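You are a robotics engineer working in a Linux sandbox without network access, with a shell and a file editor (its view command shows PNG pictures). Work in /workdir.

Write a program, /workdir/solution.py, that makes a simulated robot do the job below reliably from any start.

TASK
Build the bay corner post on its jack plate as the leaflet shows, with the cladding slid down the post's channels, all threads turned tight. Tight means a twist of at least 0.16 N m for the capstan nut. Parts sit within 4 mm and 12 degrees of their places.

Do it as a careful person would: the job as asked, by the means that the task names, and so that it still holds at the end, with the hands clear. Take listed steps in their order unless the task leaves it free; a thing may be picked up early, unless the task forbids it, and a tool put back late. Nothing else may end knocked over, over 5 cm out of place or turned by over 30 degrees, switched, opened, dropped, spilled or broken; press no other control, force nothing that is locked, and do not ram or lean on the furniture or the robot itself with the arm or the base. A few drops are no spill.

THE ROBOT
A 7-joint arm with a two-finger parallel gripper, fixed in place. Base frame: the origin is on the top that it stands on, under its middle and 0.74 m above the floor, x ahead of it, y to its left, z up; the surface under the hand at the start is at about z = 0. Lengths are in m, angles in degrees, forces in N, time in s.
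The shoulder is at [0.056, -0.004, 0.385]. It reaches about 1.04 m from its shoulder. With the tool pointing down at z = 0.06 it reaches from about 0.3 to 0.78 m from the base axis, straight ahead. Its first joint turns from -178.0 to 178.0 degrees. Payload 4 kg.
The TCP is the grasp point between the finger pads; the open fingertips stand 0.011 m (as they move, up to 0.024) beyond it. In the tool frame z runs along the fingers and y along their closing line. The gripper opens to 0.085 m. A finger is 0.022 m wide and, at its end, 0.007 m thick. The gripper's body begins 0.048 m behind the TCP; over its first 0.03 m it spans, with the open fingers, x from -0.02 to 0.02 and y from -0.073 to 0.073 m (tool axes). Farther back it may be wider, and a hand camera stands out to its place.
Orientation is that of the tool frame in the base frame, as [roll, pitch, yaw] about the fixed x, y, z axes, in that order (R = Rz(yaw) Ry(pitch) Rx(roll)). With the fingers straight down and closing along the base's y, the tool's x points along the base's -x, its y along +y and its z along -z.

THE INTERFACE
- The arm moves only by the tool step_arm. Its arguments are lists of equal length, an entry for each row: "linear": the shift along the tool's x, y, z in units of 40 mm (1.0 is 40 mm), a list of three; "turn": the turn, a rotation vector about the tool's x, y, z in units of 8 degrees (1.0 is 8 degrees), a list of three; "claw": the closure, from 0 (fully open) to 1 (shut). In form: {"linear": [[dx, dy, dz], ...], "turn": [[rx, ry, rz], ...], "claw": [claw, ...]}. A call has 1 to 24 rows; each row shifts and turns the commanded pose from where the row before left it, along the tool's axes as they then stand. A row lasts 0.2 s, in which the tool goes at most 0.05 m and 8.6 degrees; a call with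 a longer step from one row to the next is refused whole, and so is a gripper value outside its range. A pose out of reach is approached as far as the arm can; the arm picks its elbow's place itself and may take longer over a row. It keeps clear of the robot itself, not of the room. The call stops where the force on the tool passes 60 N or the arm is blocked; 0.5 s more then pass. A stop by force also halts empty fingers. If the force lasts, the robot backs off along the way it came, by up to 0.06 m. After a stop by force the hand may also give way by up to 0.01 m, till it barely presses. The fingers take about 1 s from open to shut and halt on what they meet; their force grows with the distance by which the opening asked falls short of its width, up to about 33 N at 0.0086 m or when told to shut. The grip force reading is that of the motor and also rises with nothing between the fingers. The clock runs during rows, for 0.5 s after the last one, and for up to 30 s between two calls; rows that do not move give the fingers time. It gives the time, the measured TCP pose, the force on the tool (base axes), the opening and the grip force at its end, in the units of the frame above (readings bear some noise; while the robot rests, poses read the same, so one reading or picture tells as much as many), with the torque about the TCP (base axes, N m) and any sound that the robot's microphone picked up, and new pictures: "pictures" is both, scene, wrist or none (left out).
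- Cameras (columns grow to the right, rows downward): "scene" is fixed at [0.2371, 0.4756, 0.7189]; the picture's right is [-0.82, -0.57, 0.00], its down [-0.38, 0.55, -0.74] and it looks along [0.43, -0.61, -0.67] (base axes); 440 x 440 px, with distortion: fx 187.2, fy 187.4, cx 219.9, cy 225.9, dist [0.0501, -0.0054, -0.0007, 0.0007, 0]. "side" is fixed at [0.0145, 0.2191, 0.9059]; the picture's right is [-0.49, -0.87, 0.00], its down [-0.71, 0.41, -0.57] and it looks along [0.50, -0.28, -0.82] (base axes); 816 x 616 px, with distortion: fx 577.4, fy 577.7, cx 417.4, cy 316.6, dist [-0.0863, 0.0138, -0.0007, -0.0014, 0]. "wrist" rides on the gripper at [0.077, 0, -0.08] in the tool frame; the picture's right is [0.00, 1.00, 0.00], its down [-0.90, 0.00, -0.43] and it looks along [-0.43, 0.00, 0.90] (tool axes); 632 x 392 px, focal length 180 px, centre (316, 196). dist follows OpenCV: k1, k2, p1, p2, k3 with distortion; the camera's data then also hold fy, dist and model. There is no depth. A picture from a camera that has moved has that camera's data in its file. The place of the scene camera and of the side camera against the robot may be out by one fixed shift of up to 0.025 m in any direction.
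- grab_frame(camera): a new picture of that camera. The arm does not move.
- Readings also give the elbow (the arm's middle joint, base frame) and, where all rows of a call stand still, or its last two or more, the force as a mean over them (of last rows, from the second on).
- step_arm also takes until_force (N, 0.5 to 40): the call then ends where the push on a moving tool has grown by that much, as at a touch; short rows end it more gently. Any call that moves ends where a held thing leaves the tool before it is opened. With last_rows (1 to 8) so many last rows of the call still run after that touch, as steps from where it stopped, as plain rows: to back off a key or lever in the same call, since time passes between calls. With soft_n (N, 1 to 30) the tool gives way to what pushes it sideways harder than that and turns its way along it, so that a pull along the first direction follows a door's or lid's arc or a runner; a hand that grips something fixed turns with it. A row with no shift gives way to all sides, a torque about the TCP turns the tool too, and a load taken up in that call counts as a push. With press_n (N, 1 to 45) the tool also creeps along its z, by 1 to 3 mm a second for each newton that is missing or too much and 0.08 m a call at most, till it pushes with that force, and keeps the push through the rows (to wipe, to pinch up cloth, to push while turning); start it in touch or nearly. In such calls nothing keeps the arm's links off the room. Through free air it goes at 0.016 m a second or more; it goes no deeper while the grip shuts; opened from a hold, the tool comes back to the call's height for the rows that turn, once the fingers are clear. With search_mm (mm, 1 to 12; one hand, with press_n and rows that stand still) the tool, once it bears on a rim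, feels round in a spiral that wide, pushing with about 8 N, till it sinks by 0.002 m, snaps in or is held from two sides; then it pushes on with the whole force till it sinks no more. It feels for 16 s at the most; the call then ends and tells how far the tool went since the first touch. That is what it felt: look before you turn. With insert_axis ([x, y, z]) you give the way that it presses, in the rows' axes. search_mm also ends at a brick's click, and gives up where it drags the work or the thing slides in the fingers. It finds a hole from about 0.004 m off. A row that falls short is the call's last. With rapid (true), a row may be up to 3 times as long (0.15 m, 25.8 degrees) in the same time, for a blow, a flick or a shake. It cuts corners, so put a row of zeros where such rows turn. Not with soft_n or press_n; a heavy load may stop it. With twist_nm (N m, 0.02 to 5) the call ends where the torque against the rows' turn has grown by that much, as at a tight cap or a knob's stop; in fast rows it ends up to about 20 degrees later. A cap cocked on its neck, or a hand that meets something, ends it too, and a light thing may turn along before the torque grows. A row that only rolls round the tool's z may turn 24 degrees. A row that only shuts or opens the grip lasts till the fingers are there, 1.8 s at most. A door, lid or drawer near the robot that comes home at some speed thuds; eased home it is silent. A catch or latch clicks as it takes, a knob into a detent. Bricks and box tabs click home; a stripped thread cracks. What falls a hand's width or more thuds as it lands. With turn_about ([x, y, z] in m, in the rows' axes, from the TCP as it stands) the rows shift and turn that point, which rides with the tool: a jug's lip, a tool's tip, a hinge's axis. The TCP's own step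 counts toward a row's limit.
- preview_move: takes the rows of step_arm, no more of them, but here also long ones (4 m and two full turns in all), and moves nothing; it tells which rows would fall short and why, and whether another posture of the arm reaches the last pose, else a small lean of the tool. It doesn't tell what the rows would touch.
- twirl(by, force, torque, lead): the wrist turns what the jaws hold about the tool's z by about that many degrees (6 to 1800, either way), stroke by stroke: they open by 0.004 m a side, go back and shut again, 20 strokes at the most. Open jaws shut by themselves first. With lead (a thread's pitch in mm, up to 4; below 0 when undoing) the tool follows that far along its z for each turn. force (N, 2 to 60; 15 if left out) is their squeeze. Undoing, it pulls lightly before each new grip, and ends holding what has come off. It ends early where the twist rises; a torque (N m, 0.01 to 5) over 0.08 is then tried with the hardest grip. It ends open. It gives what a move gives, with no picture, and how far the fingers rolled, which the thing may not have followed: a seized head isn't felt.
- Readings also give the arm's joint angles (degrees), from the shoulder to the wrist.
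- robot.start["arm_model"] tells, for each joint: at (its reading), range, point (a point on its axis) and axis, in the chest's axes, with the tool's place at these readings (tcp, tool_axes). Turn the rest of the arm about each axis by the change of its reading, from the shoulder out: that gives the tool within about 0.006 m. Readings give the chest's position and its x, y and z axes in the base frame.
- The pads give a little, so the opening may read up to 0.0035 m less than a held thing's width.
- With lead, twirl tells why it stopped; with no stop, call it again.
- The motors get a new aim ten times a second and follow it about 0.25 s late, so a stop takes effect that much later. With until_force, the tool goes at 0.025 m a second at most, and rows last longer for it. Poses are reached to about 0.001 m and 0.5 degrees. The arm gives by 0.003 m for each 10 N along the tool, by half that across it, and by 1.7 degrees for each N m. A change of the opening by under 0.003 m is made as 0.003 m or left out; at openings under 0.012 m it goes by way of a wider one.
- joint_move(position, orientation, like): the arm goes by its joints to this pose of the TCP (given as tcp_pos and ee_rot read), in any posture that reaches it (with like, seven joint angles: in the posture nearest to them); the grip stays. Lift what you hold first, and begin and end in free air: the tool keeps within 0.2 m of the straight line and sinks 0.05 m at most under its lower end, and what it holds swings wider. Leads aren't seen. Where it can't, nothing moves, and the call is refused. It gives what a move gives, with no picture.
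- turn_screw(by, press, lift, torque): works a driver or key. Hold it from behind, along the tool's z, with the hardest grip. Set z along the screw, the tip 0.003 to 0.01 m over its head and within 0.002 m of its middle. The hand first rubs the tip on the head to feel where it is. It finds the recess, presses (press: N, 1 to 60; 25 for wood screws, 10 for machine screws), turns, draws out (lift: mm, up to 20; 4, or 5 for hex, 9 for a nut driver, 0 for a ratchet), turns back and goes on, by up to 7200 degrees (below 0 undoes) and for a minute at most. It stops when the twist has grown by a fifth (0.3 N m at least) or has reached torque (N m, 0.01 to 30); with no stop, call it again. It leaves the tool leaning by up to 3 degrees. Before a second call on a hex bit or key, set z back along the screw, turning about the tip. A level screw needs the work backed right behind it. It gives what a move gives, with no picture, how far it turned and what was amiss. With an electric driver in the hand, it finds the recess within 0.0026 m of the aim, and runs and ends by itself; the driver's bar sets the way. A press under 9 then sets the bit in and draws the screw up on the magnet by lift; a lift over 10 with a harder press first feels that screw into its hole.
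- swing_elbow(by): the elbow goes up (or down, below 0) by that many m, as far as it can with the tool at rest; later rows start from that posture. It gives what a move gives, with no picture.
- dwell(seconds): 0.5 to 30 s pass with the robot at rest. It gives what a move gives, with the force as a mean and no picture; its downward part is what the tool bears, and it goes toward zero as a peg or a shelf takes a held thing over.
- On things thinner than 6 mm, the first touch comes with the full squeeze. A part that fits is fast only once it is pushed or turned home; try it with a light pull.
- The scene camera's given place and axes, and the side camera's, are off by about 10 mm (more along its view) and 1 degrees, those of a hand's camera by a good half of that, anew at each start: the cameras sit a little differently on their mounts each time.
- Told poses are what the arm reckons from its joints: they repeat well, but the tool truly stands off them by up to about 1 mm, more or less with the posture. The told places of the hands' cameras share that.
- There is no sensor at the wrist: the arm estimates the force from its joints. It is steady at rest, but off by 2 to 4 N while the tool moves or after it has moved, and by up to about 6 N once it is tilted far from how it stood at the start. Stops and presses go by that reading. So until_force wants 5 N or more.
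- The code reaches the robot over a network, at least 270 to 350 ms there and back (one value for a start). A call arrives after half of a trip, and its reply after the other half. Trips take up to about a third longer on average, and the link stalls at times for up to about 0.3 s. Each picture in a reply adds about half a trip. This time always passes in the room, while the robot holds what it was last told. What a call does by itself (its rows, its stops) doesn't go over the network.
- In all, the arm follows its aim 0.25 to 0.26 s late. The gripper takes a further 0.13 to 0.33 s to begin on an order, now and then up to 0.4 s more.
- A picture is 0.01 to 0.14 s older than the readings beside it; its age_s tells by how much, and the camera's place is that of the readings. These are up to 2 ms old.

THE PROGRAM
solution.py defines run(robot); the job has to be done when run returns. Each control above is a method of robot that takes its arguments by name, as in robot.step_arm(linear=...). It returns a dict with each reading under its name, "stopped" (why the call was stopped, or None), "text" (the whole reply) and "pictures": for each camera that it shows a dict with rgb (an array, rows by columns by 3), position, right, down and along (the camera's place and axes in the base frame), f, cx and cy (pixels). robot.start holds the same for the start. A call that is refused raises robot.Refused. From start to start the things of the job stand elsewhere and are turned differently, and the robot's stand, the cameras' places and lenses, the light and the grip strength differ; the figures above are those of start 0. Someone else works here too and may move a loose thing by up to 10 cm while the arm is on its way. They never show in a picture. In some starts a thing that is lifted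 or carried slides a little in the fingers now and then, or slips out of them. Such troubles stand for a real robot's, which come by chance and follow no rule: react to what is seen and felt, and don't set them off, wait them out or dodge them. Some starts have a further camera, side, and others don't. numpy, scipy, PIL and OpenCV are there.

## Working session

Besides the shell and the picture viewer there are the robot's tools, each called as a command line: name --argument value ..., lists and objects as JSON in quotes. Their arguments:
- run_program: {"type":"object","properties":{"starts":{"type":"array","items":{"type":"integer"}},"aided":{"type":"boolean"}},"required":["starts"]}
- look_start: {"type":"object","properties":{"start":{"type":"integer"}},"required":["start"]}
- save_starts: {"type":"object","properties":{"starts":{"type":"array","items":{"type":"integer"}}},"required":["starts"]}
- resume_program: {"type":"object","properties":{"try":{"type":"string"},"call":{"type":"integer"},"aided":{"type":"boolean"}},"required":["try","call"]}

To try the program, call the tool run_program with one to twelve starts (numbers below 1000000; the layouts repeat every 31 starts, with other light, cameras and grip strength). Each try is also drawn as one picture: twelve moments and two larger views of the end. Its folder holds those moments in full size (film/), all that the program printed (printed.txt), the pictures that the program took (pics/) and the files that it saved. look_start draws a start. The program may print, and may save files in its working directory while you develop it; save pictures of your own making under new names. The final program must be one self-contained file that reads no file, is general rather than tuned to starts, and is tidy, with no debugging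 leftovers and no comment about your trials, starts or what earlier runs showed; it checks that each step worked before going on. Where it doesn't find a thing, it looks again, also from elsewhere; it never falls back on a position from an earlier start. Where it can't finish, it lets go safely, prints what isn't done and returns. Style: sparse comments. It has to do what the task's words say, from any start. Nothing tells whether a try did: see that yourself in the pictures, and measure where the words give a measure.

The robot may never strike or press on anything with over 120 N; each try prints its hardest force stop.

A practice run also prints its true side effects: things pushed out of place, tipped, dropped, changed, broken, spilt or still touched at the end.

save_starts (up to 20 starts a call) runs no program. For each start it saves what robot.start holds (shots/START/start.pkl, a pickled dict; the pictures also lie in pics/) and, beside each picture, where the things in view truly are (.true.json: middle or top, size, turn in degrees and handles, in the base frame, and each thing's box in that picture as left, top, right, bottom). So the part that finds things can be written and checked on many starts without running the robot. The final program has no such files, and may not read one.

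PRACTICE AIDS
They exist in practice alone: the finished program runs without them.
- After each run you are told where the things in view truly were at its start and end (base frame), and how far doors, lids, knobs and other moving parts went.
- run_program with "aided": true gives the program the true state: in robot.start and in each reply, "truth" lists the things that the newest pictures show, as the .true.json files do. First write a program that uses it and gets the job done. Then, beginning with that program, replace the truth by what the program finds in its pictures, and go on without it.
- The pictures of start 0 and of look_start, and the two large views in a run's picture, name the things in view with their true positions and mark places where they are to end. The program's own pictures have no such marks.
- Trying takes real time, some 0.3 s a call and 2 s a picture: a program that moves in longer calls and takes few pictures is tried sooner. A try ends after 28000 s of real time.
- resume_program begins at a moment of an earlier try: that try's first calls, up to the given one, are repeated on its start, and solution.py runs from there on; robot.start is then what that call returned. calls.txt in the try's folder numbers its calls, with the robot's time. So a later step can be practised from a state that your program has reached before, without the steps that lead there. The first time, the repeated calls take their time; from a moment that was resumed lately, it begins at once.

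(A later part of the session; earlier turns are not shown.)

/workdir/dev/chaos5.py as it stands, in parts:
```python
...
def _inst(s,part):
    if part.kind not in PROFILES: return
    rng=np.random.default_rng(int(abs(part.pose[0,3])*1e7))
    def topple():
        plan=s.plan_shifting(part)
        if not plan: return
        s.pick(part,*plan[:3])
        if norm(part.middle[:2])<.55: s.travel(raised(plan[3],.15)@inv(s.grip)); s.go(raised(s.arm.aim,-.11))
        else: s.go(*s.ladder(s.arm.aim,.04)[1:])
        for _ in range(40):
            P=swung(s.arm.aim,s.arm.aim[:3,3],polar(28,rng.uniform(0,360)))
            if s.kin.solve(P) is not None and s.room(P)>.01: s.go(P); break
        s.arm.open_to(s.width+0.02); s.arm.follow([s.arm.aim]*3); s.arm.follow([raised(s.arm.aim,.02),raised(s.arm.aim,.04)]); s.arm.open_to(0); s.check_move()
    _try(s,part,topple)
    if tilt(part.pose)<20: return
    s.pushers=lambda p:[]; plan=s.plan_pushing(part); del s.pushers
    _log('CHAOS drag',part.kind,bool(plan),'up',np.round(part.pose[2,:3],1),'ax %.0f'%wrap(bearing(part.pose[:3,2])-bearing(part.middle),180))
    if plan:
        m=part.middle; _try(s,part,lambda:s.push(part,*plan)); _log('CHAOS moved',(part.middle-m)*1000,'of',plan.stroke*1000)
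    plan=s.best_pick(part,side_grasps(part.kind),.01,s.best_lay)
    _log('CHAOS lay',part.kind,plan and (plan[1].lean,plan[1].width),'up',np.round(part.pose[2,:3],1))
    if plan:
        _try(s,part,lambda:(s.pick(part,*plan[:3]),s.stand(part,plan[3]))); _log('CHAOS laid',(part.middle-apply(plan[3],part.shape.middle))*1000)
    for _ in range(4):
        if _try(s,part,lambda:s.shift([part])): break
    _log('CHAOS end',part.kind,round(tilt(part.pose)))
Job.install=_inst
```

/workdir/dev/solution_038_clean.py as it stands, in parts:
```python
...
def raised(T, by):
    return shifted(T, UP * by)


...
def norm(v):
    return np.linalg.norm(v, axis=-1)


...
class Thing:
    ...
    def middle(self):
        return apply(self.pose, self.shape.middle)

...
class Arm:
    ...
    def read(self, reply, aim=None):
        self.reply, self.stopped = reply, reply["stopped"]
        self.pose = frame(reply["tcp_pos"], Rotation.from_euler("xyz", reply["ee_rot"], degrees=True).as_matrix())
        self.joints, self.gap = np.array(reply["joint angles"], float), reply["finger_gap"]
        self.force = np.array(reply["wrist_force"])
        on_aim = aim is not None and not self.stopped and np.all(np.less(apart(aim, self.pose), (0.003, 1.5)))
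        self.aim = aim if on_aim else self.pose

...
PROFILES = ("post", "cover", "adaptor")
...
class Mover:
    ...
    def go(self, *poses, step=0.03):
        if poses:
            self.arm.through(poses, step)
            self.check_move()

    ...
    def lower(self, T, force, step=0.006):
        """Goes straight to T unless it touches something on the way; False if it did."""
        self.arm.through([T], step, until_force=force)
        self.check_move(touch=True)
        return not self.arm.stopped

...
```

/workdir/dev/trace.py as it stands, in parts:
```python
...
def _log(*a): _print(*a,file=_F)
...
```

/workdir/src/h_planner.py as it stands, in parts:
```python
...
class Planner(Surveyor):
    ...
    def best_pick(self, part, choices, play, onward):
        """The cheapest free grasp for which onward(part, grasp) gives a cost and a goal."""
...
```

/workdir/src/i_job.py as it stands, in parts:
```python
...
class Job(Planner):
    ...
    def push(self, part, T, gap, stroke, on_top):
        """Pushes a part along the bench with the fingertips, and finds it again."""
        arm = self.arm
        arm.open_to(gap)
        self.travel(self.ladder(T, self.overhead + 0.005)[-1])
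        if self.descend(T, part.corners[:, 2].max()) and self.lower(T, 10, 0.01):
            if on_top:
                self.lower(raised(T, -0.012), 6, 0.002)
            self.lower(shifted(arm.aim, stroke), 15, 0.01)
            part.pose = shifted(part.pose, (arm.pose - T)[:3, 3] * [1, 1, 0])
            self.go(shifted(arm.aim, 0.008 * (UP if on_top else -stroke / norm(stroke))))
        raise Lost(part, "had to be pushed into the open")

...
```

```bash
cd /workdir; for d in runs/039_*; do echo "== $d"; grep -h "PRINT\|CHAOS\|TOUCH\|plan_pushing\|Error" $d/dbg.txt | grep -v "pushed into\|not set down upr" | cut -c1-130; done
```

```text
== runs/039_start1
PRINT the post slipped out of the fingers
#65 plan_pushing post None
CHAOS drag post False up [-0.7 -0.7  0. ] ax 35
CHAOS lay post (95.0, 0.0565) up [-0.7 -0.7  0. ]
CHAOS laid [-0.38  3.27 -0.32]
CHAOS end post 0
PRINT the cover slipped out of the fingers
#171 plan_pushing cover None
CHAOS drag cover False up [-1. -0.  0.] ax 5
CHAOS lay cover (70.0, 0.01) up [-1. -0.  0.]
CHAOS laid [ 0.56 -0.28 -0.14]
CHAOS end cover 0
PRINT the adaptor slipped out of the fingers
    _log('PRINT',e); s.recover(e.part,part); return False
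== runs/039_start11
PRINT the post slipped out of the fingers
PRINT the cover slipped out of the fingers
#94 plan_pushing cover None
CHAOS drag cover False up [-0. -1. -0.] ax -58
CHAOS lay cover None up [-0. -1. -0.]
PRINT the cover slipped out of the fingers
CHAOS end cover 0
PRINT the adaptor slipped out of the fingers
#190 plan_pushing adaptor top True lean 45 gap 16 stroke [-107.95  -52.41    0.  ] from [668.63   9.73  10.84] to [560.68 -42.68  
CHAOS drag adaptor True up [-1.  0.  0.] ax 37
CHAOS moved [-2.29 -1.25  0.14] of [-107.95  -52.41    0.  ]
CHAOS lay adaptor (85.0, 0.054) up [-1.  0.  0.]
CHAOS laid [-0.14 -0.17 -0.15]
PRINT the adaptor slipped out of the fingers
CHAOS end adaptor 0
PRINT the adaptor slipped out of the fingers
#343 plan_pushing adaptor top True lean 45 gap 16 stroke [-154.08  -93.05    0.  ] from [730.7   72.23  10.81] to [576.62 -20.82  
CHAOS drag adaptor True up [ 1.  0. -0.] ax 45
CHAOS moved [-28.18  -4.35  -0.01] of [-154.08  -93.05    0.  ]
CHAOS lay adaptor (70.0, 0.054) up [ 1.  0. -0.]
CHAOS laid [ 0.37  0.33 -0.15]
CHAOS end adaptor 0
PRINT The post is built.
== runs/039_start14
PRINT the post slipped out of the fingers
#76 plan_pushing post None
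CHAOS drag post False up [-0.8 -0.6  0. ] ax -69
CHAOS lay post (95.0, 0.0565) up [-0.8 -0.6  0. ]
CHAOS laid [ 0.11 -1.75  0.45]
CHAOS end post 0
PRINT the cover slipped out of the fingers
#175 plan_pushing cover None
CHAOS drag cover False up [ 0. -1. -0.] ax -22
CHAOS lay cover (85.0, 0.01) up [ 0. -1. -0.]
CHAOS laid [ 0.12 -0.52 -0.2 ]
CHAOS end cover 0
PRINT the adaptor slipped out of the fingers
#275 plan_pushing adaptor None
CHAOS drag adaptor False up [1.  0.1 0.1] ax 41
CHAOS lay adaptor (70.0, 0.054) up [1.  0.1 0.1]
CHAOS laid [ 3.68 -2.53  0.29]
PRINT the adaptor slipped out of the fingers
CHAOS end adaptor 0
PRINT The post is built.
== runs/039_start28
PRINT the post slipped out of the fingers
PRINT REFUSED joint_move {'position': [0.1442915822828422, 0.3905952237943452, 0.2650526497753515], 'orientation': [180.0, -11.999
PRINT REFUSED joint_move {'position': [0.1442915822828422, 0.3905952237943452, 0.2650526497753515], 'orientation': [180.0, -11.999
#84 plan_pushing post None
CHAOS drag post False up [-1.  0. -0.] ax 78
CHAOS lay post (70.0, 0.054) up [-1.  0. -0.]
CHAOS laid [-0.27 -0.53  0.34]
CHAOS end post 0
PRINT the cover slipped out of the fingers
#175 plan_pushing cover None
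CHAOS drag cover False up [ 0. -1.  0.] ax 88
CHAOS lay cover (70.0, 0.01) up [ 0. -1.  0.]
PRINT the cover slipped out of the fingers
CHAOS laid [-207.35  420.58   -0.2 ]
PRINT the cover slipped out of the fingers
CHAOS end cover 0
PRINT the adaptor slipped out of the fingers
#318 plan_pushing adaptor top True lean 45 gap 16 stroke [-33.51 -49.77   0.  ] from [586.39 316.81  11.58] to [552.87 267.04  11.
CHAOS drag adaptor True up [1. 0. 0.] ax -8
CHAOS moved [ -4.48 -23.07  -0.2 ] of [-33.51 -49.77   0.  ]
CHAOS lay adaptor (70.0, 0.054) up [1. 0. 0.]
CHAOS laid [ 1.15  0.14 -0.14]
CHAOS end adaptor 0
PRINT the adaptor slipped out of the fingers
#439 plan_pushing adaptor top True lean 45 gap 16 stroke [-49.13 -34.44   0.  ] from [702.18 450.13  11.79] to [653.04 415.69  11.
CHAOS drag adaptor True up [ 1. -0. -0.] ax 26
CHAOS moved [-22.74  -8.37  -0.67] of [-49.13 -34.44   0.  ]
CHAOS lay adaptor (90.0, 0.054) up [1. 0. 0.]
CHAOS laid [ 1.1  -1.1   0.08]
CHAOS end adaptor 0
PRINT The post is built.
== runs/039_start6
PRINT the post slipped out of the fingers
#61 plan_pushing post top True lean 45 gap 16 stroke [-58.72 -12.31   0.  ] from [701.03 134.31  27.13] to [642.31 121.99  27.13]
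CHAOS drag post True up [-1.  0.  0.] ax 33
CHAOS moved [-0.72 -0.29  0.04] of [-58.72 -12.31   0.  ]
CHAOS lay post None up [-1.  0.  0.]
#91 plan_pushing post top False lean 0 gap 16 stroke [-131.05 -123.39    0.  ] from [700.31 134.01  27.17] to [569.25  10.62  27.1
#114 plan_pushing post top False lean 0 gap 16 stroke [-44.9  -39.79   0.  ] from [577.77  18.08  27.15] to [532.87 -21.71  27.15]
PRINT the post slipped out of the fingers
    _log('PRINT',e); s.recover(e.part,part); return False
== runs/039_start9
PRINT the post slipped out of the fingers
PRINT the cover slipped out of the fingers
#105 plan_pushing cover top True lean 45 gap 16 stroke [-179.4  -14.7    0. ] from [768.83 404.04  31.92] to [589.43 389.35  31.92
CHAOS drag cover True up [-0. -1.  0.] ax -83
CHAOS moved [-59.19 -38.15  -0.08] of [-179.4  -14.7    0. ]
CHAOS lay cover None up [-1.  0. -0.]
#135 plan_pushing cover top False lean 25 gap 50 stroke [-177.76  -28.34    0.  ] from [709.64 365.89  31.84] to [531.89 337.55  3
CHAOS end cover 0
PRINT the adaptor slipped out of the fingers
#227 plan_pushing adaptor None
CHAOS drag adaptor False up [ 1. -0. -0.] ax 84
CHAOS lay adaptor (70.0, 0.054) up [ 1. -0. -0.]
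CHAOS laid [-0.84  0.69 -0.12]
PRINT the adaptor slipped out of the fingers
PRINT the adaptor slipped out of the fingers
PRINT the adaptor slipped out of the fingers
PRINT the adaptor slipped out of the fingers
CHAOS end adaptor 0
PRINT the adaptor slipped out of the fingers
#456 plan_pushing adaptor None
CHAOS drag adaptor False up [ 1. -0. -0.] ax -64
CHAOS lay adaptor (70.0, 0.054) up [ 1. -0. -0.]
CHAOS laid [ 2.02  2.61 -0.4 ]
CHAOS end adaptor 0
PRINT The post is built.
```

```bash
cd /workdir; for d in runs/039_*; do grep -h -A6 "plan_pushing .* top True" $d/dbg.txt | grep "lower\|plan_push" | cut -c1-135; done; grep -h -A12 "#91 plan_pushing\|#114 plan_pushing" runs/039_start6/dbg.txt | grep "plan_push\|lower\|inspect" | cut -c1-170
```

```text
#190 plan_pushing adaptor top True lean 45 gap 16 stroke [-107.95  -52.41    0.  ] from [668.63   9.73  10.84] to [560.68 -42.68  10.84
#198 lower   6 t 695 z 47.6 F [-0.9, -0.2, -0.8] gap 15.6 stop stopped in row 6: the force on None
#199 lower   15 t 701 z 47.3 F [-2.1, -2.0, -1.1] gap 15.6 stop  None
#343 plan_pushing adaptor top True lean 45 gap 16 stroke [-154.08  -93.05    0.  ] from [730.7   72.23  10.81] to [576.62 -20.82  10.81
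#351 lower   6 t 1169 z 42.0 F [-3.5, 0.6, 2.5] gap 16.5 stop stopped in row 7: the force on None
#352 lower   15 t 1177 z 42.4 F [-2.3, -0.3, 1.4] gap 16.5 stop  None
#318 plan_pushing adaptor top True lean 45 gap 16 stroke [-33.51 -49.77   0.  ] from [586.39 316.81  11.58] to [552.87 267.04  11.58]
#326 lower   6 t 1128 z 42.1 F [-2.7, -0.2, 1.4] gap 15.7 stop stopped in row 6: the force on None
#327 lower   15 t 1131 z 42.1 F [0.0, -0.5, -0.8] gap 15.7 stop  None
#439 plan_pushing adaptor top True lean 45 gap 16 stroke [-49.13 -34.44   0.  ] from [702.18 450.13  11.79] to [653.04 415.69  11.79]
#447 lower   6 t 1470 z 42.1 F [0.1, -0.2, -0.1] gap 16.3 stop stopped in row 6: the force on None
#448 lower   15 t 1473 z 42.5 F [-1.7, -1.4, 1.0] gap 16.3 stop  None
#61 plan_pushing post top True lean 45 gap 16 stroke [-58.72 -12.31   0.  ] from [701.03 134.31  27.13] to [642.31 121.99  27.13]
#69 lower   6 t 247 z 78.8 F [-1.7, 0.5, 1.6] gap 16.0 stop stopped in row 6: the force on None
#70 lower   15 t 250 z 79.2 F [3.0, -0.7, 0.3] gap 16.0 stop  None
#105 plan_pushing cover top True lean 45 gap 16 stroke [-179.4  -14.7    0. ] from [768.83 404.04  31.92] to [589.43 389.35  31.92]
#113 lower   6 t 348 z 72.5 F [1.3, 0.4, 1.7] gap 15.6 stop stopped in row 6: the force on None
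#114 lower   15 t 356 z 73.8 F [0.5, 1.3, 0.5] gap 15.6 stop  None
#91 plan_pushing post top False lean 0 gap 16 stroke [-131.05 -123.39    0.  ] from [700.31 134.01  27.17] to [569.25  10.62  27.17]
#96 lower   15 t 371 z 28.3 F [0.6, 1.3, -1.0] gap 15.7 stop  None
#114 inspect post 0.67 [ 72.9  188.84  27.12] tilt [57.19 -3.5 ] yaw 1.37 ERR [-0.2 -0.9  0.2] tilt 90/90
#114 plan_pushing post top False lean 0 gap 16 stroke [-44.9  -39.79   0.  ] from [577.77  18.08  27.15] to [532.87 -21.71  27.15]
#119 lower   15 t 486 z 27.7 F [0.8, 0.8, -0.4] gap 16.0 stop  None
#137 inspect post 0.68 [121.67 185.37  27.39] tilt [57.19 -3.47] yaw 2.70 ERR [-1.1 -1.   0.4] tilt 90/90
```

```bash
cd /workdir; python3 - <<'E'
def sub(p,a,b):
    s=open(p).read(); assert s.count(a)==1,(p,a,s.count(a)); open(p,'w').write(s.replace(a,b))
sub('src/i_job.py','''                self.lower(raised(T, -0.012), 6, 0.002)
''','''                self.lower(raised(T, -0.012), 6, 0.002)
                self.go(raised(arm.aim, -0.002))
''')
s=open('dev/chaos5.py').read()
a=s.index("    plan=s.best_pick(part,side_grasps"); b=s.index("    _log('CHAOS end'")
s=s[:a]+s[b:]
s=s.replace("if part.kind not in PROFILES: return","if part.kind not in PROFILES or norm(part.middle[:2])<.62: return")
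s+="Job.find_on_stack=lambda *a:False\n"
open('dev/chaos6.py','w').write(s)
E
dev/build.sh dbg.py trace.py chaos6.py
```

```text
(no output)
```

run_program --starts '[6,9,11,14,4,28]' --aided true

```text
start 6: the program ran to its end; ended at 458 s after 120 calls; force stops 0; side effects: none; picture: runs/040_start6/film.png
truly, at the start (base frame, m): thrust washer middle [0.607, 0.15, 0.004], turned -47.0 degrees; post foot middle [0.721, 0.486, 0.015], turned -129.0 degrees; corner post middle [0.694, 0.214, 0.055], turned -167.0 degrees; frame adaptor middle [0.489, 0.023, 0.055], turned 133.0 degrees; frame adaptor middle [0.485, -0.126, 0.055], turned -116.0 degrees; corner cover middle [0.84, 0.398, 0.055], turned -41.0 degrees; post head middle [0.38, 0.029, 0.02], turned -55.0 degrees; capstan nut middle [0.504, 0.122, 0.009], turned 108.0 degrees; jack plate middle [0.537, 0.24, 0.03], turned -135.0 degrees; leaflet middle [0.777, 0.029, 0.133], turned -134.0 degrees
truly, at the end (base frame, m): thrust washer middle [0.607, 0.15, 0.004], turned -47.0 degrees; post foot middle [0.721, 0.486, 0.015], turned -129.0 degrees; corner post middle [0.686, 0.14, 0.027], turned 143.0 degrees; frame adaptor middle [0.489, 0.023, 0.055], turned 133.0 degrees; frame adaptor middle [0.485, -0.126, 0.055], turned -116.0 degrees; corner cover middle [0.867, 0.425, 0.032], turned -52.0 degrees; post head middle [0.38, 0.029, 0.02], turned -55.0 degrees; capstan nut middle [0.504, 0.122, 0.009], turned 108.0 degrees; leaflet middle [0.779, 0.027, 0.133], turned -133.0 degrees; jack plate middle [0.537, 0.24, 0.03], turned -135.0 degrees
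#118 The post is built.

start 9: the program ran to its end; ended at 613 s after 177 calls; force stops 0; side effects: none; picture: runs/040_start9/film.png
truly, at the start (base frame, m): thrust washer middle [0.541, -0.094, 0.004], turned -64.0 degrees; post foot middle [0.684, 0.075, 0.015], turned -56.0 degrees; corner post middle [0.887, 0.284, 0.055], turned -144.0 degrees; frame adaptor middle [0.378, 0.085, 0.055], turned 152.0 degrees; frame adaptor middle [0.51, 0.069, 0.055], turned -51.0 degrees; corner cover middle [0.644, 0.388, 0.055], turned -30.0 degrees; post head middle [0.368, -0.141, 0.02], turned 157.0 degrees; capstan nut middle [0.391, -0.017, 0.009], turned -145.0 degrees
truly, at the end (base frame, m): thrust washer middle [0.541, -0.094, 0.004], turned -64.0 degrees; post foot middle [0.684, 0.075, 0.015], turned -56.0 degrees; corner post middle [0.874, 0.32, 0.028], turned -143.0 degrees; frame adaptor middle [0.378, 0.085, 0.055], turned 152.0 degrees; frame adaptor middle [0.51, 0.069, 0.055], turned -51.0 degrees; corner cover middle [0.533, 0.36, 0.032], turned 44.0 degrees; post head middle [0.368, -0.141, 0.02], turned 157.0 degrees; capstan nut middle [0.391, -0.017, 0.009], turned -145.0 degrees; jack plate middle [0.608, 0.17, 0.03], turned -135.0 degrees
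#175 The post is built.

start 11: the program ran to its end; ended at 642 s after 201 calls; force stops 0; side effects: none; picture: runs/040_start11/film.png
truly, at the start (base frame, m): thrust washer middle [0.431, -0.069, 0.004], turned 155.0 degrees; post foot middle [0.693, 0.271, 0.015], turned -52.0 degrees; corner post middle [0.849, 0.242, 0.055], turned 20.0 degrees; frame adaptor middle [0.635, 0.016, 0.055], turned 31.0 degrees; frame adaptor middle [0.726, 0.053, 0.055], turned 112.0 degrees; corner cover middle [0.72, 0.149, 0.055], turned -130.0 degrees; post head middle [0.339, -0.007, 0.02], turned 5.0 degrees; capstan nut middle [0.446, 0.106, 0.009], turned -128.0 degrees; leaflet middle [0.779, -0.112, 0.133], turned -130.0 degrees
truly, at the end (base frame, m): thrust washer middle [0.431, -0.069, 0.004], turned 155.0 degrees; post foot middle [0.693, 0.271, 0.015], turned -52.0 degrees; corner post middle [0.891, 0.294, 0.055], turned 37.0 degrees; frame adaptor middle [0.568, -0.005, 0.011], turned -108.0 degrees; frame adaptor middle [0.647, 0.027, 0.02], turned 26.0 degrees; corner cover middle [0.698, 0.196, 0.055], turned -117.0 degrees; post head middle [0.339, -0.007, 0.02], turned 5.0 degrees; capstan nut middle [0.446, 0.106, 0.009], turned -128.0 degrees; leaflet middle [0.78, -0.113, 0.133], turned -130.0 degrees; jack plate middle [0.573, 0.134, 0.03], turned -135.0 degrees
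#199 The post is built.

start 14: the program ran to its end; ended at 469 s after 158 calls; force stops 0; side effects: none; picture: runs/040_start14/film.png
truly, at the start (base frame, m): thrust washer middle [0.661, -0.309, 0.004], turned -151.0 degrees; post foot middle [0.397, -0.125, 0.015], turned 91.0 degrees; corner post middle [0.521, -0.086, 0.055], turned 175.0 degrees; frame adaptor middle [0.789, -0.338, 0.055], turned 142.0 degrees; frame adaptor middle [0.699, -0.237, 0.055], turned -35.0 degrees; corner cover middle [0.676, -0.129, 0.055], turned -129.0 degrees; post head middle [0.49, -0.416, 0.02], turned -133.0 degrees; capstan nut middle [0.454, -0.27, 0.009], turned 138.0 degrees
truly, at the end (base frame, m): thrust washer middle [0.661, -0.309, 0.004], turned -151.0 degrees; post foot middle [0.397, -0.125, 0.015], turned 91.0 degrees; corner post middle [0.521, -0.086, 0.055], turned 175.0 degrees; frame adaptor middle [0.794, -0.288, 0.011], turned -60.0 degrees; frame adaptor middle [0.695, -0.193, 0.011], turned 31.0 degrees; corner cover middle [0.757, -0.145, 0.055], turned -124.0 degrees; post head middle [0.49, -0.416, 0.02], turned -133.0 degrees; capstan nut middle [0.454, -0.27, 0.009], turned 138.0 degrees; jack plate middle [0.573, -0.205, 0.03], turned -45.0 degrees; leaflet middle [0.726, 0.11, 0.133], turned -38.0 degrees
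#156 The post is built.

start 4: the program ran to its end; ended at 447 s after 132 calls; force stops 0; side effects: none; picture: runs/040_start4/film.png
truly, at the start (base frame, m): thrust washer middle [0.441, 0.23, 0.004], turned -21.0 degrees; post foot middle [0.616, -0.039, 0.015], turned 23.0 degrees; corner post middle [0.76, 0.23, 0.055], turned -127.0 degrees; frame adaptor middle [0.539, -0.133, 0.055], turned 76.0 degrees; frame adaptor middle [0.462, -0.039, 0.055], turned 3.0 degrees; corner cover middle [0.704, 0.133, 0.055], turned -43.0 degrees; post head middle [0.301, -0.043, 0.02], turned -175.0 degrees; capstan nut middle [0.587, 0.205, 0.009], turned -120.0 degrees; leaflet middle [0.795, -0.109, 0.133], turned -136.0 degrees; jack plate middle [0.537, 0.099, 0.03], turned -135.0 degrees
truly, at the end (base frame, m): thrust washer middle [0.441, 0.23, 0.004], turned -21.0 degrees; post foot middle [0.616, -0.039, 0.015], turned 23.0 degrees; corner post middle [0.814, 0.246, 0.055], turned -115.0 degrees; frame adaptor middle [0.539, -0.133, 0.055], turned 76.0 degrees; frame adaptor middle [0.462, -0.039, 0.055], turned 3.0 degrees; corner cover middle [0.781, 0.181, 0.032], turned 59.0 degrees; post head middle [0.301, -0.043, 0.02], turned -175.0 degrees; capstan nut middle [0.587, 0.205, 0.009], turned -120.0 degrees; leaflet middle [0.795, -0.109, 0.133], turned -136.0 degrees; jack plate middle [0.537, 0.099, 0.03], turned -135.0 degrees
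#130 The post is built.

start 28: the program ran to its end; ended at 286 s after 97 calls; force stops 0; side effects: none; picture: runs/040_start28/film.png
truly, at the start (base frame, m): thrust washer middle [0.444, 0.203, 0.004], turned -84.0 degrees; post foot middle [0.388, 0.473, 0.015], turned -130.0 degrees; corner post middle [0.108, 0.307, 0.055], turned 159.0 degrees; frame adaptor middle [0.596, 0.378, 0.055], turned 122.0 degrees; frame adaptor middle [0.719, 0.491, 0.055], turned 50.0 degrees; corner cover middle [0.16, 0.434, 0.055], turned -174.0 degrees; post head middle [0.72, 0.264, 0.02], turned 13.0 degrees; capstan nut middle [0.512, 0.365, 0.009], turned 85.0 degrees
truly, at the end (base frame, m): thrust washer middle [0.444, 0.203, 0.004], turned -84.0 degrees; post foot middle [0.388, 0.473, 0.015], turned -130.0 degrees; corner post middle [0.108, 0.307, 0.055], turned 159.0 degrees; frame adaptor middle [0.636, 0.348, 0.011], turned 33.0 degrees; frame adaptor middle [0.625, 0.465, 0.011], turned -62.0 degrees; corner cover middle [0.16, 0.434, 0.055], turned -174.0 degrees; post head middle [0.722, 0.261, 0.02], turned 20.0 degrees; capstan nut middle [0.512, 0.365, 0.009], turned 85.0 degrees; jack plate middle [0.4, 0.31, 0.03], turned 0.0 degrees
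#95 The post is built.
```

```bash
cd /workdir; for d in runs/040_*; do echo "== $d"; grep -h "CHAOS drag\|CHAOS moved\|TOUCH\|lower   15\|Error\|Stopped" $d/dbg.txt | cut -c1-130; done
```

```text
== runs/040_start11
CHAOS drag adaptor True up [-1.  0.  0.] ax 28
#145 lower   15 t 436 z 47.5 F [0.5, -1.7, 4.6] gap 16.1 stop  None
CHAOS moved [-115.89    0.65   -0.18] of [-120.      0.93    0.  ]
CHAOS drag adaptor False up [ 1.  -0.1  0.2] ax -13
== runs/040_start14
CHAOS drag adaptor False up [1. 0. 0.] ax -44
CHAOS drag adaptor True up [1. 0. 0.] ax 50
#139 lower   15 t 411 z 41.7 F [1.2, -1.8, 8.8] gap 16.1 stop  None
CHAOS moved [-119.82  -14.04   -0.14] of [-119.05  -15.1     0.  ]
== runs/040_start28
CHAOS drag adaptor False up [1. 0. 0.] ax -9
CHAOS drag adaptor False up [1. 0. 0.] ax -86
== runs/040_start4
CHAOS drag cover True up [-1.  0.  0.] ax -44
#109 lower   15 t 346 z 48.8 F [0.3, -0.2, 0.4] gap 16.5 stop  None
CHAOS moved [ 0.18 -0.12  0.15] of [-58.2 -14.6   0. ]
== runs/040_start6
CHAOS drag post False up [-1.  0.  0.] ax 41
CHAOS drag cover True up [ 0. -1. -0.] ax 13
#99 lower   15 t 368 z 64.0 F [1.1, 1.0, -0.3] gap 15.7 stop  None
CHAOS moved [-10.22  -5.93   0.06] of [-159.33  -83.75    0.  ]
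== runs/040_start9
CHAOS drag post True up [-1. -0. -0.] ax -73
#80 lower   15 t 255 z 72.7 F [0.7, 0.4, 1.7] gap 16.3 stop  None
CHAOS moved [-15.49  -6.5    1.81] of [-167.5   -65.92    0.  ]
CHAOS drag cover True up [-1.  0.  0.] ax -74
#153 lower   15 t 506 z 41.8 F [3.0, 0.0, 6.6] gap 15.6 stop  None
CHAOS moved [-179.56  -16.85    0.5 ] of [-179.31  -15.75    0.  ]
```

```bash
cd /workdir; ls; ls src dev | head -150; wc -l src/*.py; awk 'length>120' src/*.py; cat dev/build.sh
```

```text
dev
pics
runs
shots
solution.py
src
start0
dev:
D3.pkl
M3.pkl
a.txt
b.txt
base.py
build.sh
c83.txt
cal
cases0.txt
cases_way.txt
chaos.py
chaos2.py
chaos3.py
chaos4.py
chaos5.py
chaos6.py
check.py
data.py
dbg.py
dev
drop0.txt
e1.py
e2.py
geo.py
gfit.py
gs.py
kin.py
lay.pkl
lay2.pkl
lib.py
m_scene0.jpg
m_scene1.jpg
m_scene2.jpg
m_scene3.jpg
m_side0.jpg
m_side1.jpg
m_side2.jpg
m_side3.jpg
m_wrist0.jpg
m_wrist1.jpg
m_wrist2.jpg
m_wrist3.jpg
mkcal.py
mklay.py
o.png
o0.txt
o1.txt
ov.py
ov.txt
ov2.py
pics.py
replay.py
runs
slips.py
solution_035_clean.py
solution_038_clean.py
src_015
src_023
src_026
src_028
src_030
src_032
src_034
src_035
src_038
st_015_start0_362.pkl
st_016_start14_140.pkl
st_017_start19_404.pkl
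st_023_start30_178.pkl
st_028_start234_110.pkl
st_028_start238_176.pkl
st_028_start239_147.pkl
st_029_start239_201.pkl
st_030_start6_695.pkl
state.py
t1.py
t10.py
t11.py
t12.py
t13.py
t14.py
t15.py
t16.py
t17.py
t18.py
t19.py
t2.py
t20.py
t21.py
t22.py
t23.py
t24.py
t25.py
t26.py
t27.py
t28.py
t29.py
t3.py
t30.py
t31.py
t32.py
t33.py
t34.py
t35.py
t36.py
t37.py
t38.py
t39.py
t4.py
t40.py
t41.py
t42.py
t43.py
t44.py
t45.py
t46.py
t47.py
t48.py
t49.py
t5.py
t50.py
t51.py
t52.py
t53.py
t54.py
t55.py
t56.py
t57.py
t58.py
t59.py
t6.py
t60.py
t61.py
t62.py
t63.py
t64.py
t65.py
t66.py
t67.py
t68.py
t69.py
t7.py
t70.py
t71.py
t72.py
t73.py
t8.py
t80.py
t81.py
  146 src/a_geometry.py
  252 src/b_shapes.py
  103 src/c_arm.py
  216 src/d_eye.py
  216 src/e_finder.py
  166 src/f_mover.py
  185 src/g_survey.py
  289 src/h_planner.py
  302 src/i_job.py
 1875 total
#!/bin/bash
# usage: build.sh extra files...
cd /workdir; cat src/[a-z]_*.py > solution.py; for f in "$@"; do cat dev/$f >> solution.py; done; python3 -c "import ast;ast.parse(open('/workdir/solution.py').read())"
```

```bash
cd /workdir; cp -r src dev/src_041; cat src/a_geometry.py src/b_shapes.py src/c_arm.py
```

```text
"""Builds the bay corner post on its jack plate: nut, washer, foot, post, cover, adaptors, head.

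Everything is located with the wrist camera, by fitting edge models of the parts to its pictures.
Poses are 4x4 matrices in metres; angles are in degrees.
"""
import itertools
from collections import namedtuple
from contextlib import suppress
from functools import lru_cache

import cv2
import numpy as np
from scipy.ndimage import gaussian_filter
from scipy.spatial import ConvexHull
from scipy.spatial.transform import Rotation

MM = 0.001
UP = np.array([0.0, 0.0, 1.0])
FLIP = np.diag([1.0, -1.0, -1.0])
MAST = np.array([-0.06, 0.16])


class Trouble(Exception):
    pass


class Blocked(Trouble):
    """A move could not be made; another grasp or way may do."""


class Lost(Trouble):
    """A part is not where it was thought to be."""

    def __init__(self, part, why):
        super().__init__(f"the {part.kind} {why}")
        self.part = part


# ---------------------------------------------------------------- geometry

def rot(degrees):
    return cv2.Rodrigues(np.radians(np.asarray(degrees, float)))[0]


def rotvec(R):
    return np.degrees(Rotation.from_matrix(R).as_rotvec())


def rot_z(degrees):
    return rot([0, 0, degrees])


def frame(p=(0, 0, 0), R=np.eye(3)):
    T = np.eye(4)
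    T[:3, :3], T[:3, 3] = R, p
    return T


def inv(T):
    return frame(-T[:3, :3].T @ T[:3, 3], T[:3, :3].T)


def apply(T, points):
    return np.asarray(points) @ T[:3, :3].T + T[:3, 3]


def shifted(T, by):
    return frame(by) @ T


def raised(T, by):
    return shifted(T, UP * by)


def backed(T, by):
    return T @ frame([0, 0, -by])


def spun(T, degrees):
    return T @ frame(R=rot_z(degrees))


def swung(T, point, degrees):
    """T turned about a point by a rotation vector."""
    return frame(point, rot(degrees)) @ frame(-np.asarray(point)) @ T


def nudge(x):
    """A small motion from three shifts in mm and three turns in degrees."""
    return frame(np.asarray(x[:3]) * MM, rot(x[3:6]))


def norm(v):
    return np.linalg.norm(v, axis=-1)


def wrap(degrees, period=360.0):
    return (degrees + period / 2) % period - period / 2


def polar(r, degrees, z=0.0):
    return np.array([r * np.cos(np.radians(degrees)), r * np.sin(np.radians(degrees)), z])


def bearing(v):
    return np.degrees(np.arctan2(v[1], v[0]))


def tilt(T):
    return np.degrees(np.arccos(np.clip(T[2, 2], -1, 1)))


def apart(A, B):
    return norm(A[:3, 3] - B[:3, 3]), norm(rotvec(A[:3, :3].T @ B[:3, :3]))


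def between(A, B, step, turn=8.0):
    """Poses on the straight way from A to B, without A."""
    shift, spin = B[:3, 3] - A[:3, 3], rotvec(A[:3, :3].T @ B[:3, :3])
    n = int(max(1, np.ceil(norm(shift) / step), np.ceil(norm(spin) / turn)))
    return [frame(A[:3, 3] + s * shift, A[:3, :3] @ rot(s * spin)) for s in np.arange(1, n + 1) / n]


def hand_pose(p, heading, lean=0.0):
    """Fingers down, the camera's side towards heading, the fingers leaning that way."""
    return frame(p, rot_z(heading) @ rot([0, -lean, 0]) @ FLIP)


def rect(x0, x1, y0, y1):
    return np.array([[x0, y0], [x1, y0], [x1, y1], [x0, y1]], float)


def square(half):
    return rect(-half, half, -half, half)


def disc(r, n=16):
    return np.array([polar(r, a)[:2] for a in np.arange(n) * 360 / n])


def at_z(poly, z):
    return np.c_[poly, np.full(len(poly), float(z))]


def turned(poly, degrees):
    return np.asarray(poly, float) @ rot_z(degrees)[:2, :2].T


# ---------------------------------------------------------------- shapes

class Shape:
    """Edges to look for, and convex solids that hide and block. Built in mm, kept in m."""

    def __init__(self, spacing=1.5):
        self.spacing = spacing
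        self.points, self.tangents = np.zeros((0, 3)), np.zeros((0, 3))
        self.solids, self.corners, self.skin, self.core = [], np.zeros((0, 3)), np.zeros((0, 3)), np.zeros((0, 3))

    def add(self, points, tangents):
        self.points = np.r_[self.points, points * MM]
        self.tangents = np.r_[self.tangents, np.broadcast_to(tangents, points.shape)]

    def line(self, a, b, sparse=1.0):
        a, b = np.array(a, float), np.array(b, float)
        length = norm(b - a) - 1.6
        if length > 0:
            n = max(1, round(length / self.spacing / sparse))
            way = (b - a) / norm(b - a)
            self.add(a + np.outer(0.8 + (np.arange(n) + 0.5) / n * length, way), way)

    def path(self, poly, z):
        corners = at_z(poly, z)
        for a, b in zip(corners, corners[1:]):
            self.line(a, b)

    def loop(self, poly, z):
        self.path(np.r_[poly, poly[:1]], z)

    def circle(self, r, z, centre=(0, 0)):
        rim = disc(1, max(12, int(2 * np.pi * r / self.spacing)))
        self.add(at_z(rim * r + centre, z), at_z(turned(rim, 90), 0))

    def uprights(self, poly, z0, z1):
        for x, y in poly:
            self.line([x, y, z0], [x, y, z1], sparse=2.5)

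    def solid(self, poly, z0, z1, top=None):
        self.hull(np.r_[at_z(poly, z0), at_z(poly if top is None else top, z1)])

    def hull(self, corners):
        corners = np.asarray(corners) * MM
        hull = ConvexHull(corners)
        self.solids.append(np.unique(hull.equations.round(7), axis=0))
        self.corners = np.r_[self.corners, corners]
        self.core = np.r_[self.core, 0.7 * corners + 0.3 * corners.mean(0)]
        self.middle = (self.corners.min(0) + self.corners.max(0)) / 2
        self.radius = norm(self.corners - self.middle).max()
        sides = {tuple(sorted(pair)) for face in hull.simplices for pair in itertools.combinations(face, 2)}
        skin = np.concatenate([np.linspace(corners[i], corners[j], 2 + int(norm(corners[i] - corners[j]) / 0.012))
                               for i, j in sides])
        self.skin = np.r_[self.skin, skin[np.unique(np.round(skin / 0.004), axis=0, return_index=True)[1]]]

    def distance(self, points):
        """A lower bound of each point's distance from the solids; negative inside."""
        return np.min([(points @ s[:, :3].T + s[:, 3]).max(1) for s in self.solids], axis=0)

    def hides(self, points, eye, grow=-0.0001):
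        hidden = np.zeros(len(points), bool)
        for s in self.solids:
            a = points @ s[:, :3].T + s[:, 3] - grow
            b = s[:, :3] @ eye + s[:, 3] - grow
            t = a / np.where(np.abs(a - b) < 1e-12, 1e-12, a - b)
            enter = np.where(a > 0, np.where(b > 0, 2, t), 0).max(1)
            leave = np.where((a <= 0) & (b > 0), t, 1).min(1)
            hidden |= enter < leave
        return hidden


def plate_shape():
    s = Shape(2.0)
    s.loop(square(49.8), 7.7)
    s.solid(square(50), 0, 7.7)
    for side in range(0, 360, 90):
        s.circle(4, 8, turned([39, 39], side))
        s.path(turned([[52, -35.5], [67.5, -35.5], [67.5, 35.5], [52, 35.5]], side), 7)
        s.solid(turned(rect(50.5, 67.5, -35.5, 35.5), side), 0, 7)
    s.solid(disc(7, 8), 8, 59)
    return s


def nut_shape():
    s = Shape()
    for r, z in ((22, 16.2), (22, 1.5), (9.7, 18), (7.8, 16.2)):
        s.circle(r, z)
    s.solid(disc(22, 24), 1.5, 16.2)
    return s


def washer_shape():
    s = Shape()
    for r, z in ((18, 7.3), (18, 0.7), (8.5, 7.7)):
        s.circle(r, z)
    s.solid(disc(18, 24), 0.7, 7.3)
    return s


def foot_shape():
    s = Shape()
    for half, z in ((40, 0), (40, 5), (16.5, 25), (13.5, 30)):
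        s.loop(square(half), z)
    s.solid(square(40), 0, 5)
    s.solid(square(16.5), 5, 25)
    s.solid(square(16.5), 25, 30, square(13.5))
    return s


def head_shape(flange=(18, 23)):
    s = Shape()
    for z in flange:
        s.loop(square(40), z)
    s.loop(square(13.5), 0)
    s.circle(16.8, 39.7)
    s.solid(square(13.5), 0, 5, square(16.5))
    s.solid(square(16.5), 5, 18)
    s.solid(square(40), 18, 23)
    s.solid(disc(16.8), 23, 39.7)
    return s


def post_shape():
    s = Shape()
    half = [[20, 9], [24.5, 9], [24.5, 5], [27, 5], [27, 12], [20, 12], [20, 20]]
    face = np.r_[np.multiply(half[::-1], [1, -1]), half]
    s.loop(square(17), 110)
    s.solid(square(20), 0, 110)
    for side in range(0, 360, 90):
        s.path(turned(face, side), 110)
        s.path(turned(face, side), 0)
        s.uprights(turned([[27, 12], [27, -12], [27, 5], [27, -5], [20, 20]], side), 0, 110)
        for sign in (1, -1):
            s.solid(turned(rect(20, 27, 9 * sign, 12 * sign), side), 0, 110)
            s.solid(turned(rect(24.5, 27, 5 * sign, 9 * sign), side), 0, 110)
    return s


def add_rib(s, side):
    """The T-rib of a cladding part, tapered at both ends; the frame is the post's."""
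    tip = turned([[27.5, 2], [23, 2], [23, 5], [21.5, 5], [21.5, -5], [23, -5], [23, -2], [27.5, -2]], side)
    s.path(tip, 110)
    s.path(tip, 0)
    s.uprights(turned([[20.6, 8.4], [20.6, -8.4]], side), 6, 104)
    end, full = turned(rect(21.5, 23, -5, 5), side), turned(rect(20.6, 23.9, -8.4, 8.4), side)
    s.hull(np.r_[at_z(end, 0), at_z(full, 6), at_z(full, 104), at_z(end, 110)])
    s.solid(turned(rect(23, 27.5, -2, 2), side), 0, 110)


def adaptor_shape():
    s = Shape()
    half = [[27.5, 2], [27.5, 27], [43, 27], [43, 23.5], [37.5, 23.5]]
    for z in (0, 110):
        s.path(np.r_[half, np.multiply(half[::-1], [1, -1])], z)
        for y0, y1 in ((-23.3, -9.7), (-6.9, 6.9), (9.7, 23.3)):
            s.loop(rect(30.2, 34.8, y0, y1), z)
    s.uprights(rect(27.5, 43, -27, 27), 0, 110)
    s.solid(rect(27.5, 37.5, -27, 27), 0, 110)
    s.solid(rect(37.5, 43, 23.5, 27), 0, 110)
    s.solid(rect(37.5, 43, -27, -23.5), 0, 110)
    add_rib(s, 0)
    return s


def cover_shape():
    s = Shape()
    for side, mirror in ((0, np.eye(2)), (90, np.eye(2)[::-1])):
        for z in (0, 110):
            s.path([[27.5, 27.5], [27.5, 2]] @ mirror, z)
            s.path([[27.5, -2], [27.5, -27], [37.5, -27], [37.5, 27.5]] @ mirror, z)
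            s.loop(rect(30, 35, -24.2, 0) @ mirror, z)
            s.loop(rect(30, 35, 2.5, 26.5) @ mirror, z)
        s.uprights([[27.5, -27], [37.5, -27]] @ mirror, 0, 110)
        s.solid(rect(27.5, 37.5, -27, 27.5) @ mirror, 0, 110)
        add_rib(s, side)
    s.solid(np.r_[[[0, 0]], disc(10)[:5]] + 27.5, 0, 110)
    return s


def leaflet_shape():
    s = Shape(6.0)
    face = [[-210, 0, 4], [210, 0, 4], [210, 150, 264], [-210, 150, 264]]
    for a, b in zip(face, face[1:] + face[:1]):
        s.line(a, b)
    s.hull(face + [[x, y, 0] for x in (-210, 210) for y in (0, 193)])
    return s


def finger_reach(gap):
    """How far the fingertips stand beyond the TCP at this opening."""
    return 0.011 + np.sqrt(0.0571**2 - (gap / 2 - 0.005) ** 2) - np.sqrt(0.0571**2 - 0.0375**2)


@lru_cache(None)
def hand_shape(gap_mm, with_camera=True):
    s = Shape()
    y = min(gap_mm, 85) / 2
    tip = finger_reach(2 * y * MM) / MM
    for sign in (1, -1):
        s.solid(rect(-11, 11, sign * y, sign * (y + 9)), tip - 38, tip, rect(-11, 11, sign * y, sign * (y + 7)))
        s.solid(rect(-20, 20, sign * 5, sign * max(y + 33, 62)), -100, tip - 36,
                rect(-20, 20, sign * (y + 1), sign * (y + 33)))
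    s.solid(rect(-20, 20, -45, 45), -90, -48)
    s.solid(disc(44, 10), -200, -82)
    s.solid(rect(-60, -35, -20, 20), -132, -82)
    if with_camera:
        s.solid(rect(40, 102, -18, 18), -128, -80)
        s.solid(rect(30, 80, -48, 48), -185, -132)
    return s


def stand_shape():
    s = Shape()
    s.solid(rect(-100, 123, -131, 218), 0, 105)
    s.solid(disc(85, 12) + [56, -4], 105, 470)
    s.solid(disc(58, 12) + MAST / MM, 105, 130)
    s.solid(disc(44, 12) + MAST / MM, 130, 900)
    return s


SHAPES = {"stand": stand_shape(), "leaflet": leaflet_shape(), "plate": plate_shape(), "nut": nut_shape(),
          "washer": washer_shape(), "foot": foot_shape(), "post": post_shape(), "cover": cover_shape(),
          "adaptor": adaptor_shape(), "head": head_shape()}
PERIOD = {"plate": 90, "nut": 0, "washer": 0, "foot": 90, "post": 90, "cover": 360, "adaptor": 360, "head": 90,
          "leaflet": 360}


class Thing:
    def __init__(self, kind, pose=None):
        self.kind, self.pose = kind, pose
        self.shape = SHAPES[kind]
        self.dimmest_lying = -np.inf

    @property
    def middle(self):
        return apply(self.pose, self.shape.middle)

    @property
    def corners(self):
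        return apply(self.pose, self.shape.corners)

    def distance(self, shape, pose):
        T = inv(self.pose) @ pose
        rough = norm(apply(T, shape.middle) - self.shape.middle) - shape.radius - self.shape.radius
        if rough > 0.05:
            return rough
        return min(self.shape.distance(apply(T, shape.skin)).min(),
                   shape.distance(apply(inv(T), self.shape.skin)).min())

    def hides(self, points, eye, grow=-0.0001):
        return self.shape.hides(apply(inv(self.pose), points), apply(inv(self.pose), eye), grow)


# ---------------------------------------------------------------- arm

class Kinematics:
    UPPER, FORE, HAND = 0.4208, 0.3143, 0.3095

    def __init__(self, start):
        model = start["arm_model"]
        chest = frame(start["chest position"], np.array(start["chest axes"]).T)
        self.at, self.range = np.array(model["at"], float), np.array(model["range"], float)
        self.points = apply(chest, model["point"])
        self.axes = np.array(model["axis"]) @ chest[:3, :3].T
        self.axes /= norm(self.axes)[:, None]
        self.tool = chest @ frame(model["tcp"], rot(rotvec(np.array(model["tool_axes"]).T)))
        self.shoulder = np.r_[self.points[0, :2], self.points[1, 2]]

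    def forward(self, q):
        """The tool's pose, and a point on each joint's axis."""
        T, points = np.eye(4), []
        for p, axis, turn in zip(self.points, self.axes, q - self.at):
            points.append(apply(T, p))
            R = rot(axis * turn)
            T = T @ frame(p - R @ p, R)
        return T @ self.tool, np.array(points)

    def solve(self, T, spare=5.0):
        """Joint angles for a tool pose, with the elbow as high as the joints' ranges allow; or None."""
        d = T[:3, 3] - self.HAND * T[:3, 2] - self.shoulder
        a, b, c = self.UPPER, self.FORE, norm(d)
        if not 0.2 < c < a + b - 0.008:
            return None
        lift = np.degrees(np.arccos(d[2] / c) - np.arccos((a * a + c * c - b * b) / (2 * a * c)))
        bend = 180 - np.degrees(np.arccos((a * a + b * b - c * c) / (2 * a * b)))
        for swivel in (0, 8, -8, 16, -16, 24, -24):
            upper = rot(d / c * swivel) @ rot_z(bearing(d)) @ rot([0, lift, 0])
            wrist = (upper @ rot([0, bend, 0])).T @ T[:3, :3] @ rot_z(180)
            q = np.r_[self.angles(upper, bearing(d)), bend, self.angles(wrist, 0)] * [1, 1, -1, 1, -1, 1, -1]
            if 2 * abs(q[4]) + abs(q[6]) > 270:
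                q[4:] = wrap(q[4] + 180), -q[5], wrap(q[6] + 180)
            limbs = np.linspace(upper[:, 2] * a, [np.zeros(3), d], 10) + self.shoulder
            if (np.all((q > self.range[:, 0] + spare) & (q < self.range[:, 1] - spare))
                    and np.all(norm(limbs[..., :2] - MAST) > [0.1, 0.135])):
                return q
        return None

    @staticmethod
    def angles(R, near):
        """R as turns about z, y and z, the first within a quarter turn of near."""
        first = near + (wrap(bearing(R[:, 2]) - near, 180) if norm(R[:2, 2]) > 0.02 else 0)
        rest = rot_z(-first) @ R
        return first, np.degrees(np.arctan2(rest[0, 2], rest[2, 2])), np.degrees(np.arctan2(rest[1, 0], rest[1, 1]))


class Arm:
    def __init__(self, robot):
        self.robot, self.kin = robot, Kinematics(robot.start)
        self.claw = 0.0
        self.read(robot.start)

    def read(self, reply, aim=None):
        self.reply, self.stopped = reply, reply["stopped"]
        self.pose = frame(reply["tcp_pos"], Rotation.from_euler("xyz", reply["ee_rot"], degrees=True).as_matrix())
        self.joints, self.gap = np.array(reply["joint angles"], float), reply["finger_gap"]
        self.force = np.array(reply["wrist_force"])
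        on_aim = aim is not None and not self.stopped and np.all(np.less(apart(aim, self.pose), (0.003, 1.5)))
        self.aim = aim if on_aim else self.pose

    def follow(self, poses, **options):
        """One row for each pose, till the arm is stopped."""
        for i in range(0, len(poses), 24):
            chain = [self.aim] + poses[i:i + 24]
            steps = [inv(a) @ b for a, b in zip(chain, chain[1:])]
            self.read(self.robot.step_arm(linear=[(s[:3, 3] / 0.04).tolist() for s in steps],
                                          turn=[(rotvec(s[:3, :3]) / 8).tolist() for s in steps],
                                          claw=[self.claw] * len(steps), **options), chain[-1])
            if self.stopped:
                return

    def through(self, poses, step=0.03, **options):
        self.follow([P for A, B in zip([self.aim, *poses], poses) for P in between(A, B, step)], **options)

    def settle(self, T, point=(0, 0, 0)):
        """Trims the aim until this point of the tool truly stands where T puts it."""
        for _ in range(5):
            miss, spin = apply(T, point) - apply(self.pose, point), rotvec(T[:3, :3] @ self.pose[:3, :3].T)
            if norm(miss[:2]) < 0.0005 and norm(spin) < 0.6:
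                return
            aim = swung(self.aim, apply(self.aim, point), spin * (norm(spin) > 0.4))
            self.through([shifted(aim, miss * [0.7, 0.7, 0])])

    def swing(self, T, q):
        """Goes to T by the joints, into the posture q; False if the robot refuses."""
        angles = Rotation.from_matrix(T[:3, :3]).as_euler("xyz", degrees=True).tolist()
        try:
            self.read(self.robot.joint_move(position=T[:3, 3].tolist(), orientation=angles, like=q.tolist()), T)
        except self.robot.Refused:
            return False
        return True

    def open_to(self, gap):
        self.claw = float(np.clip(1 - gap / 0.085, 0, 1))
        self.follow([self.aim])
```

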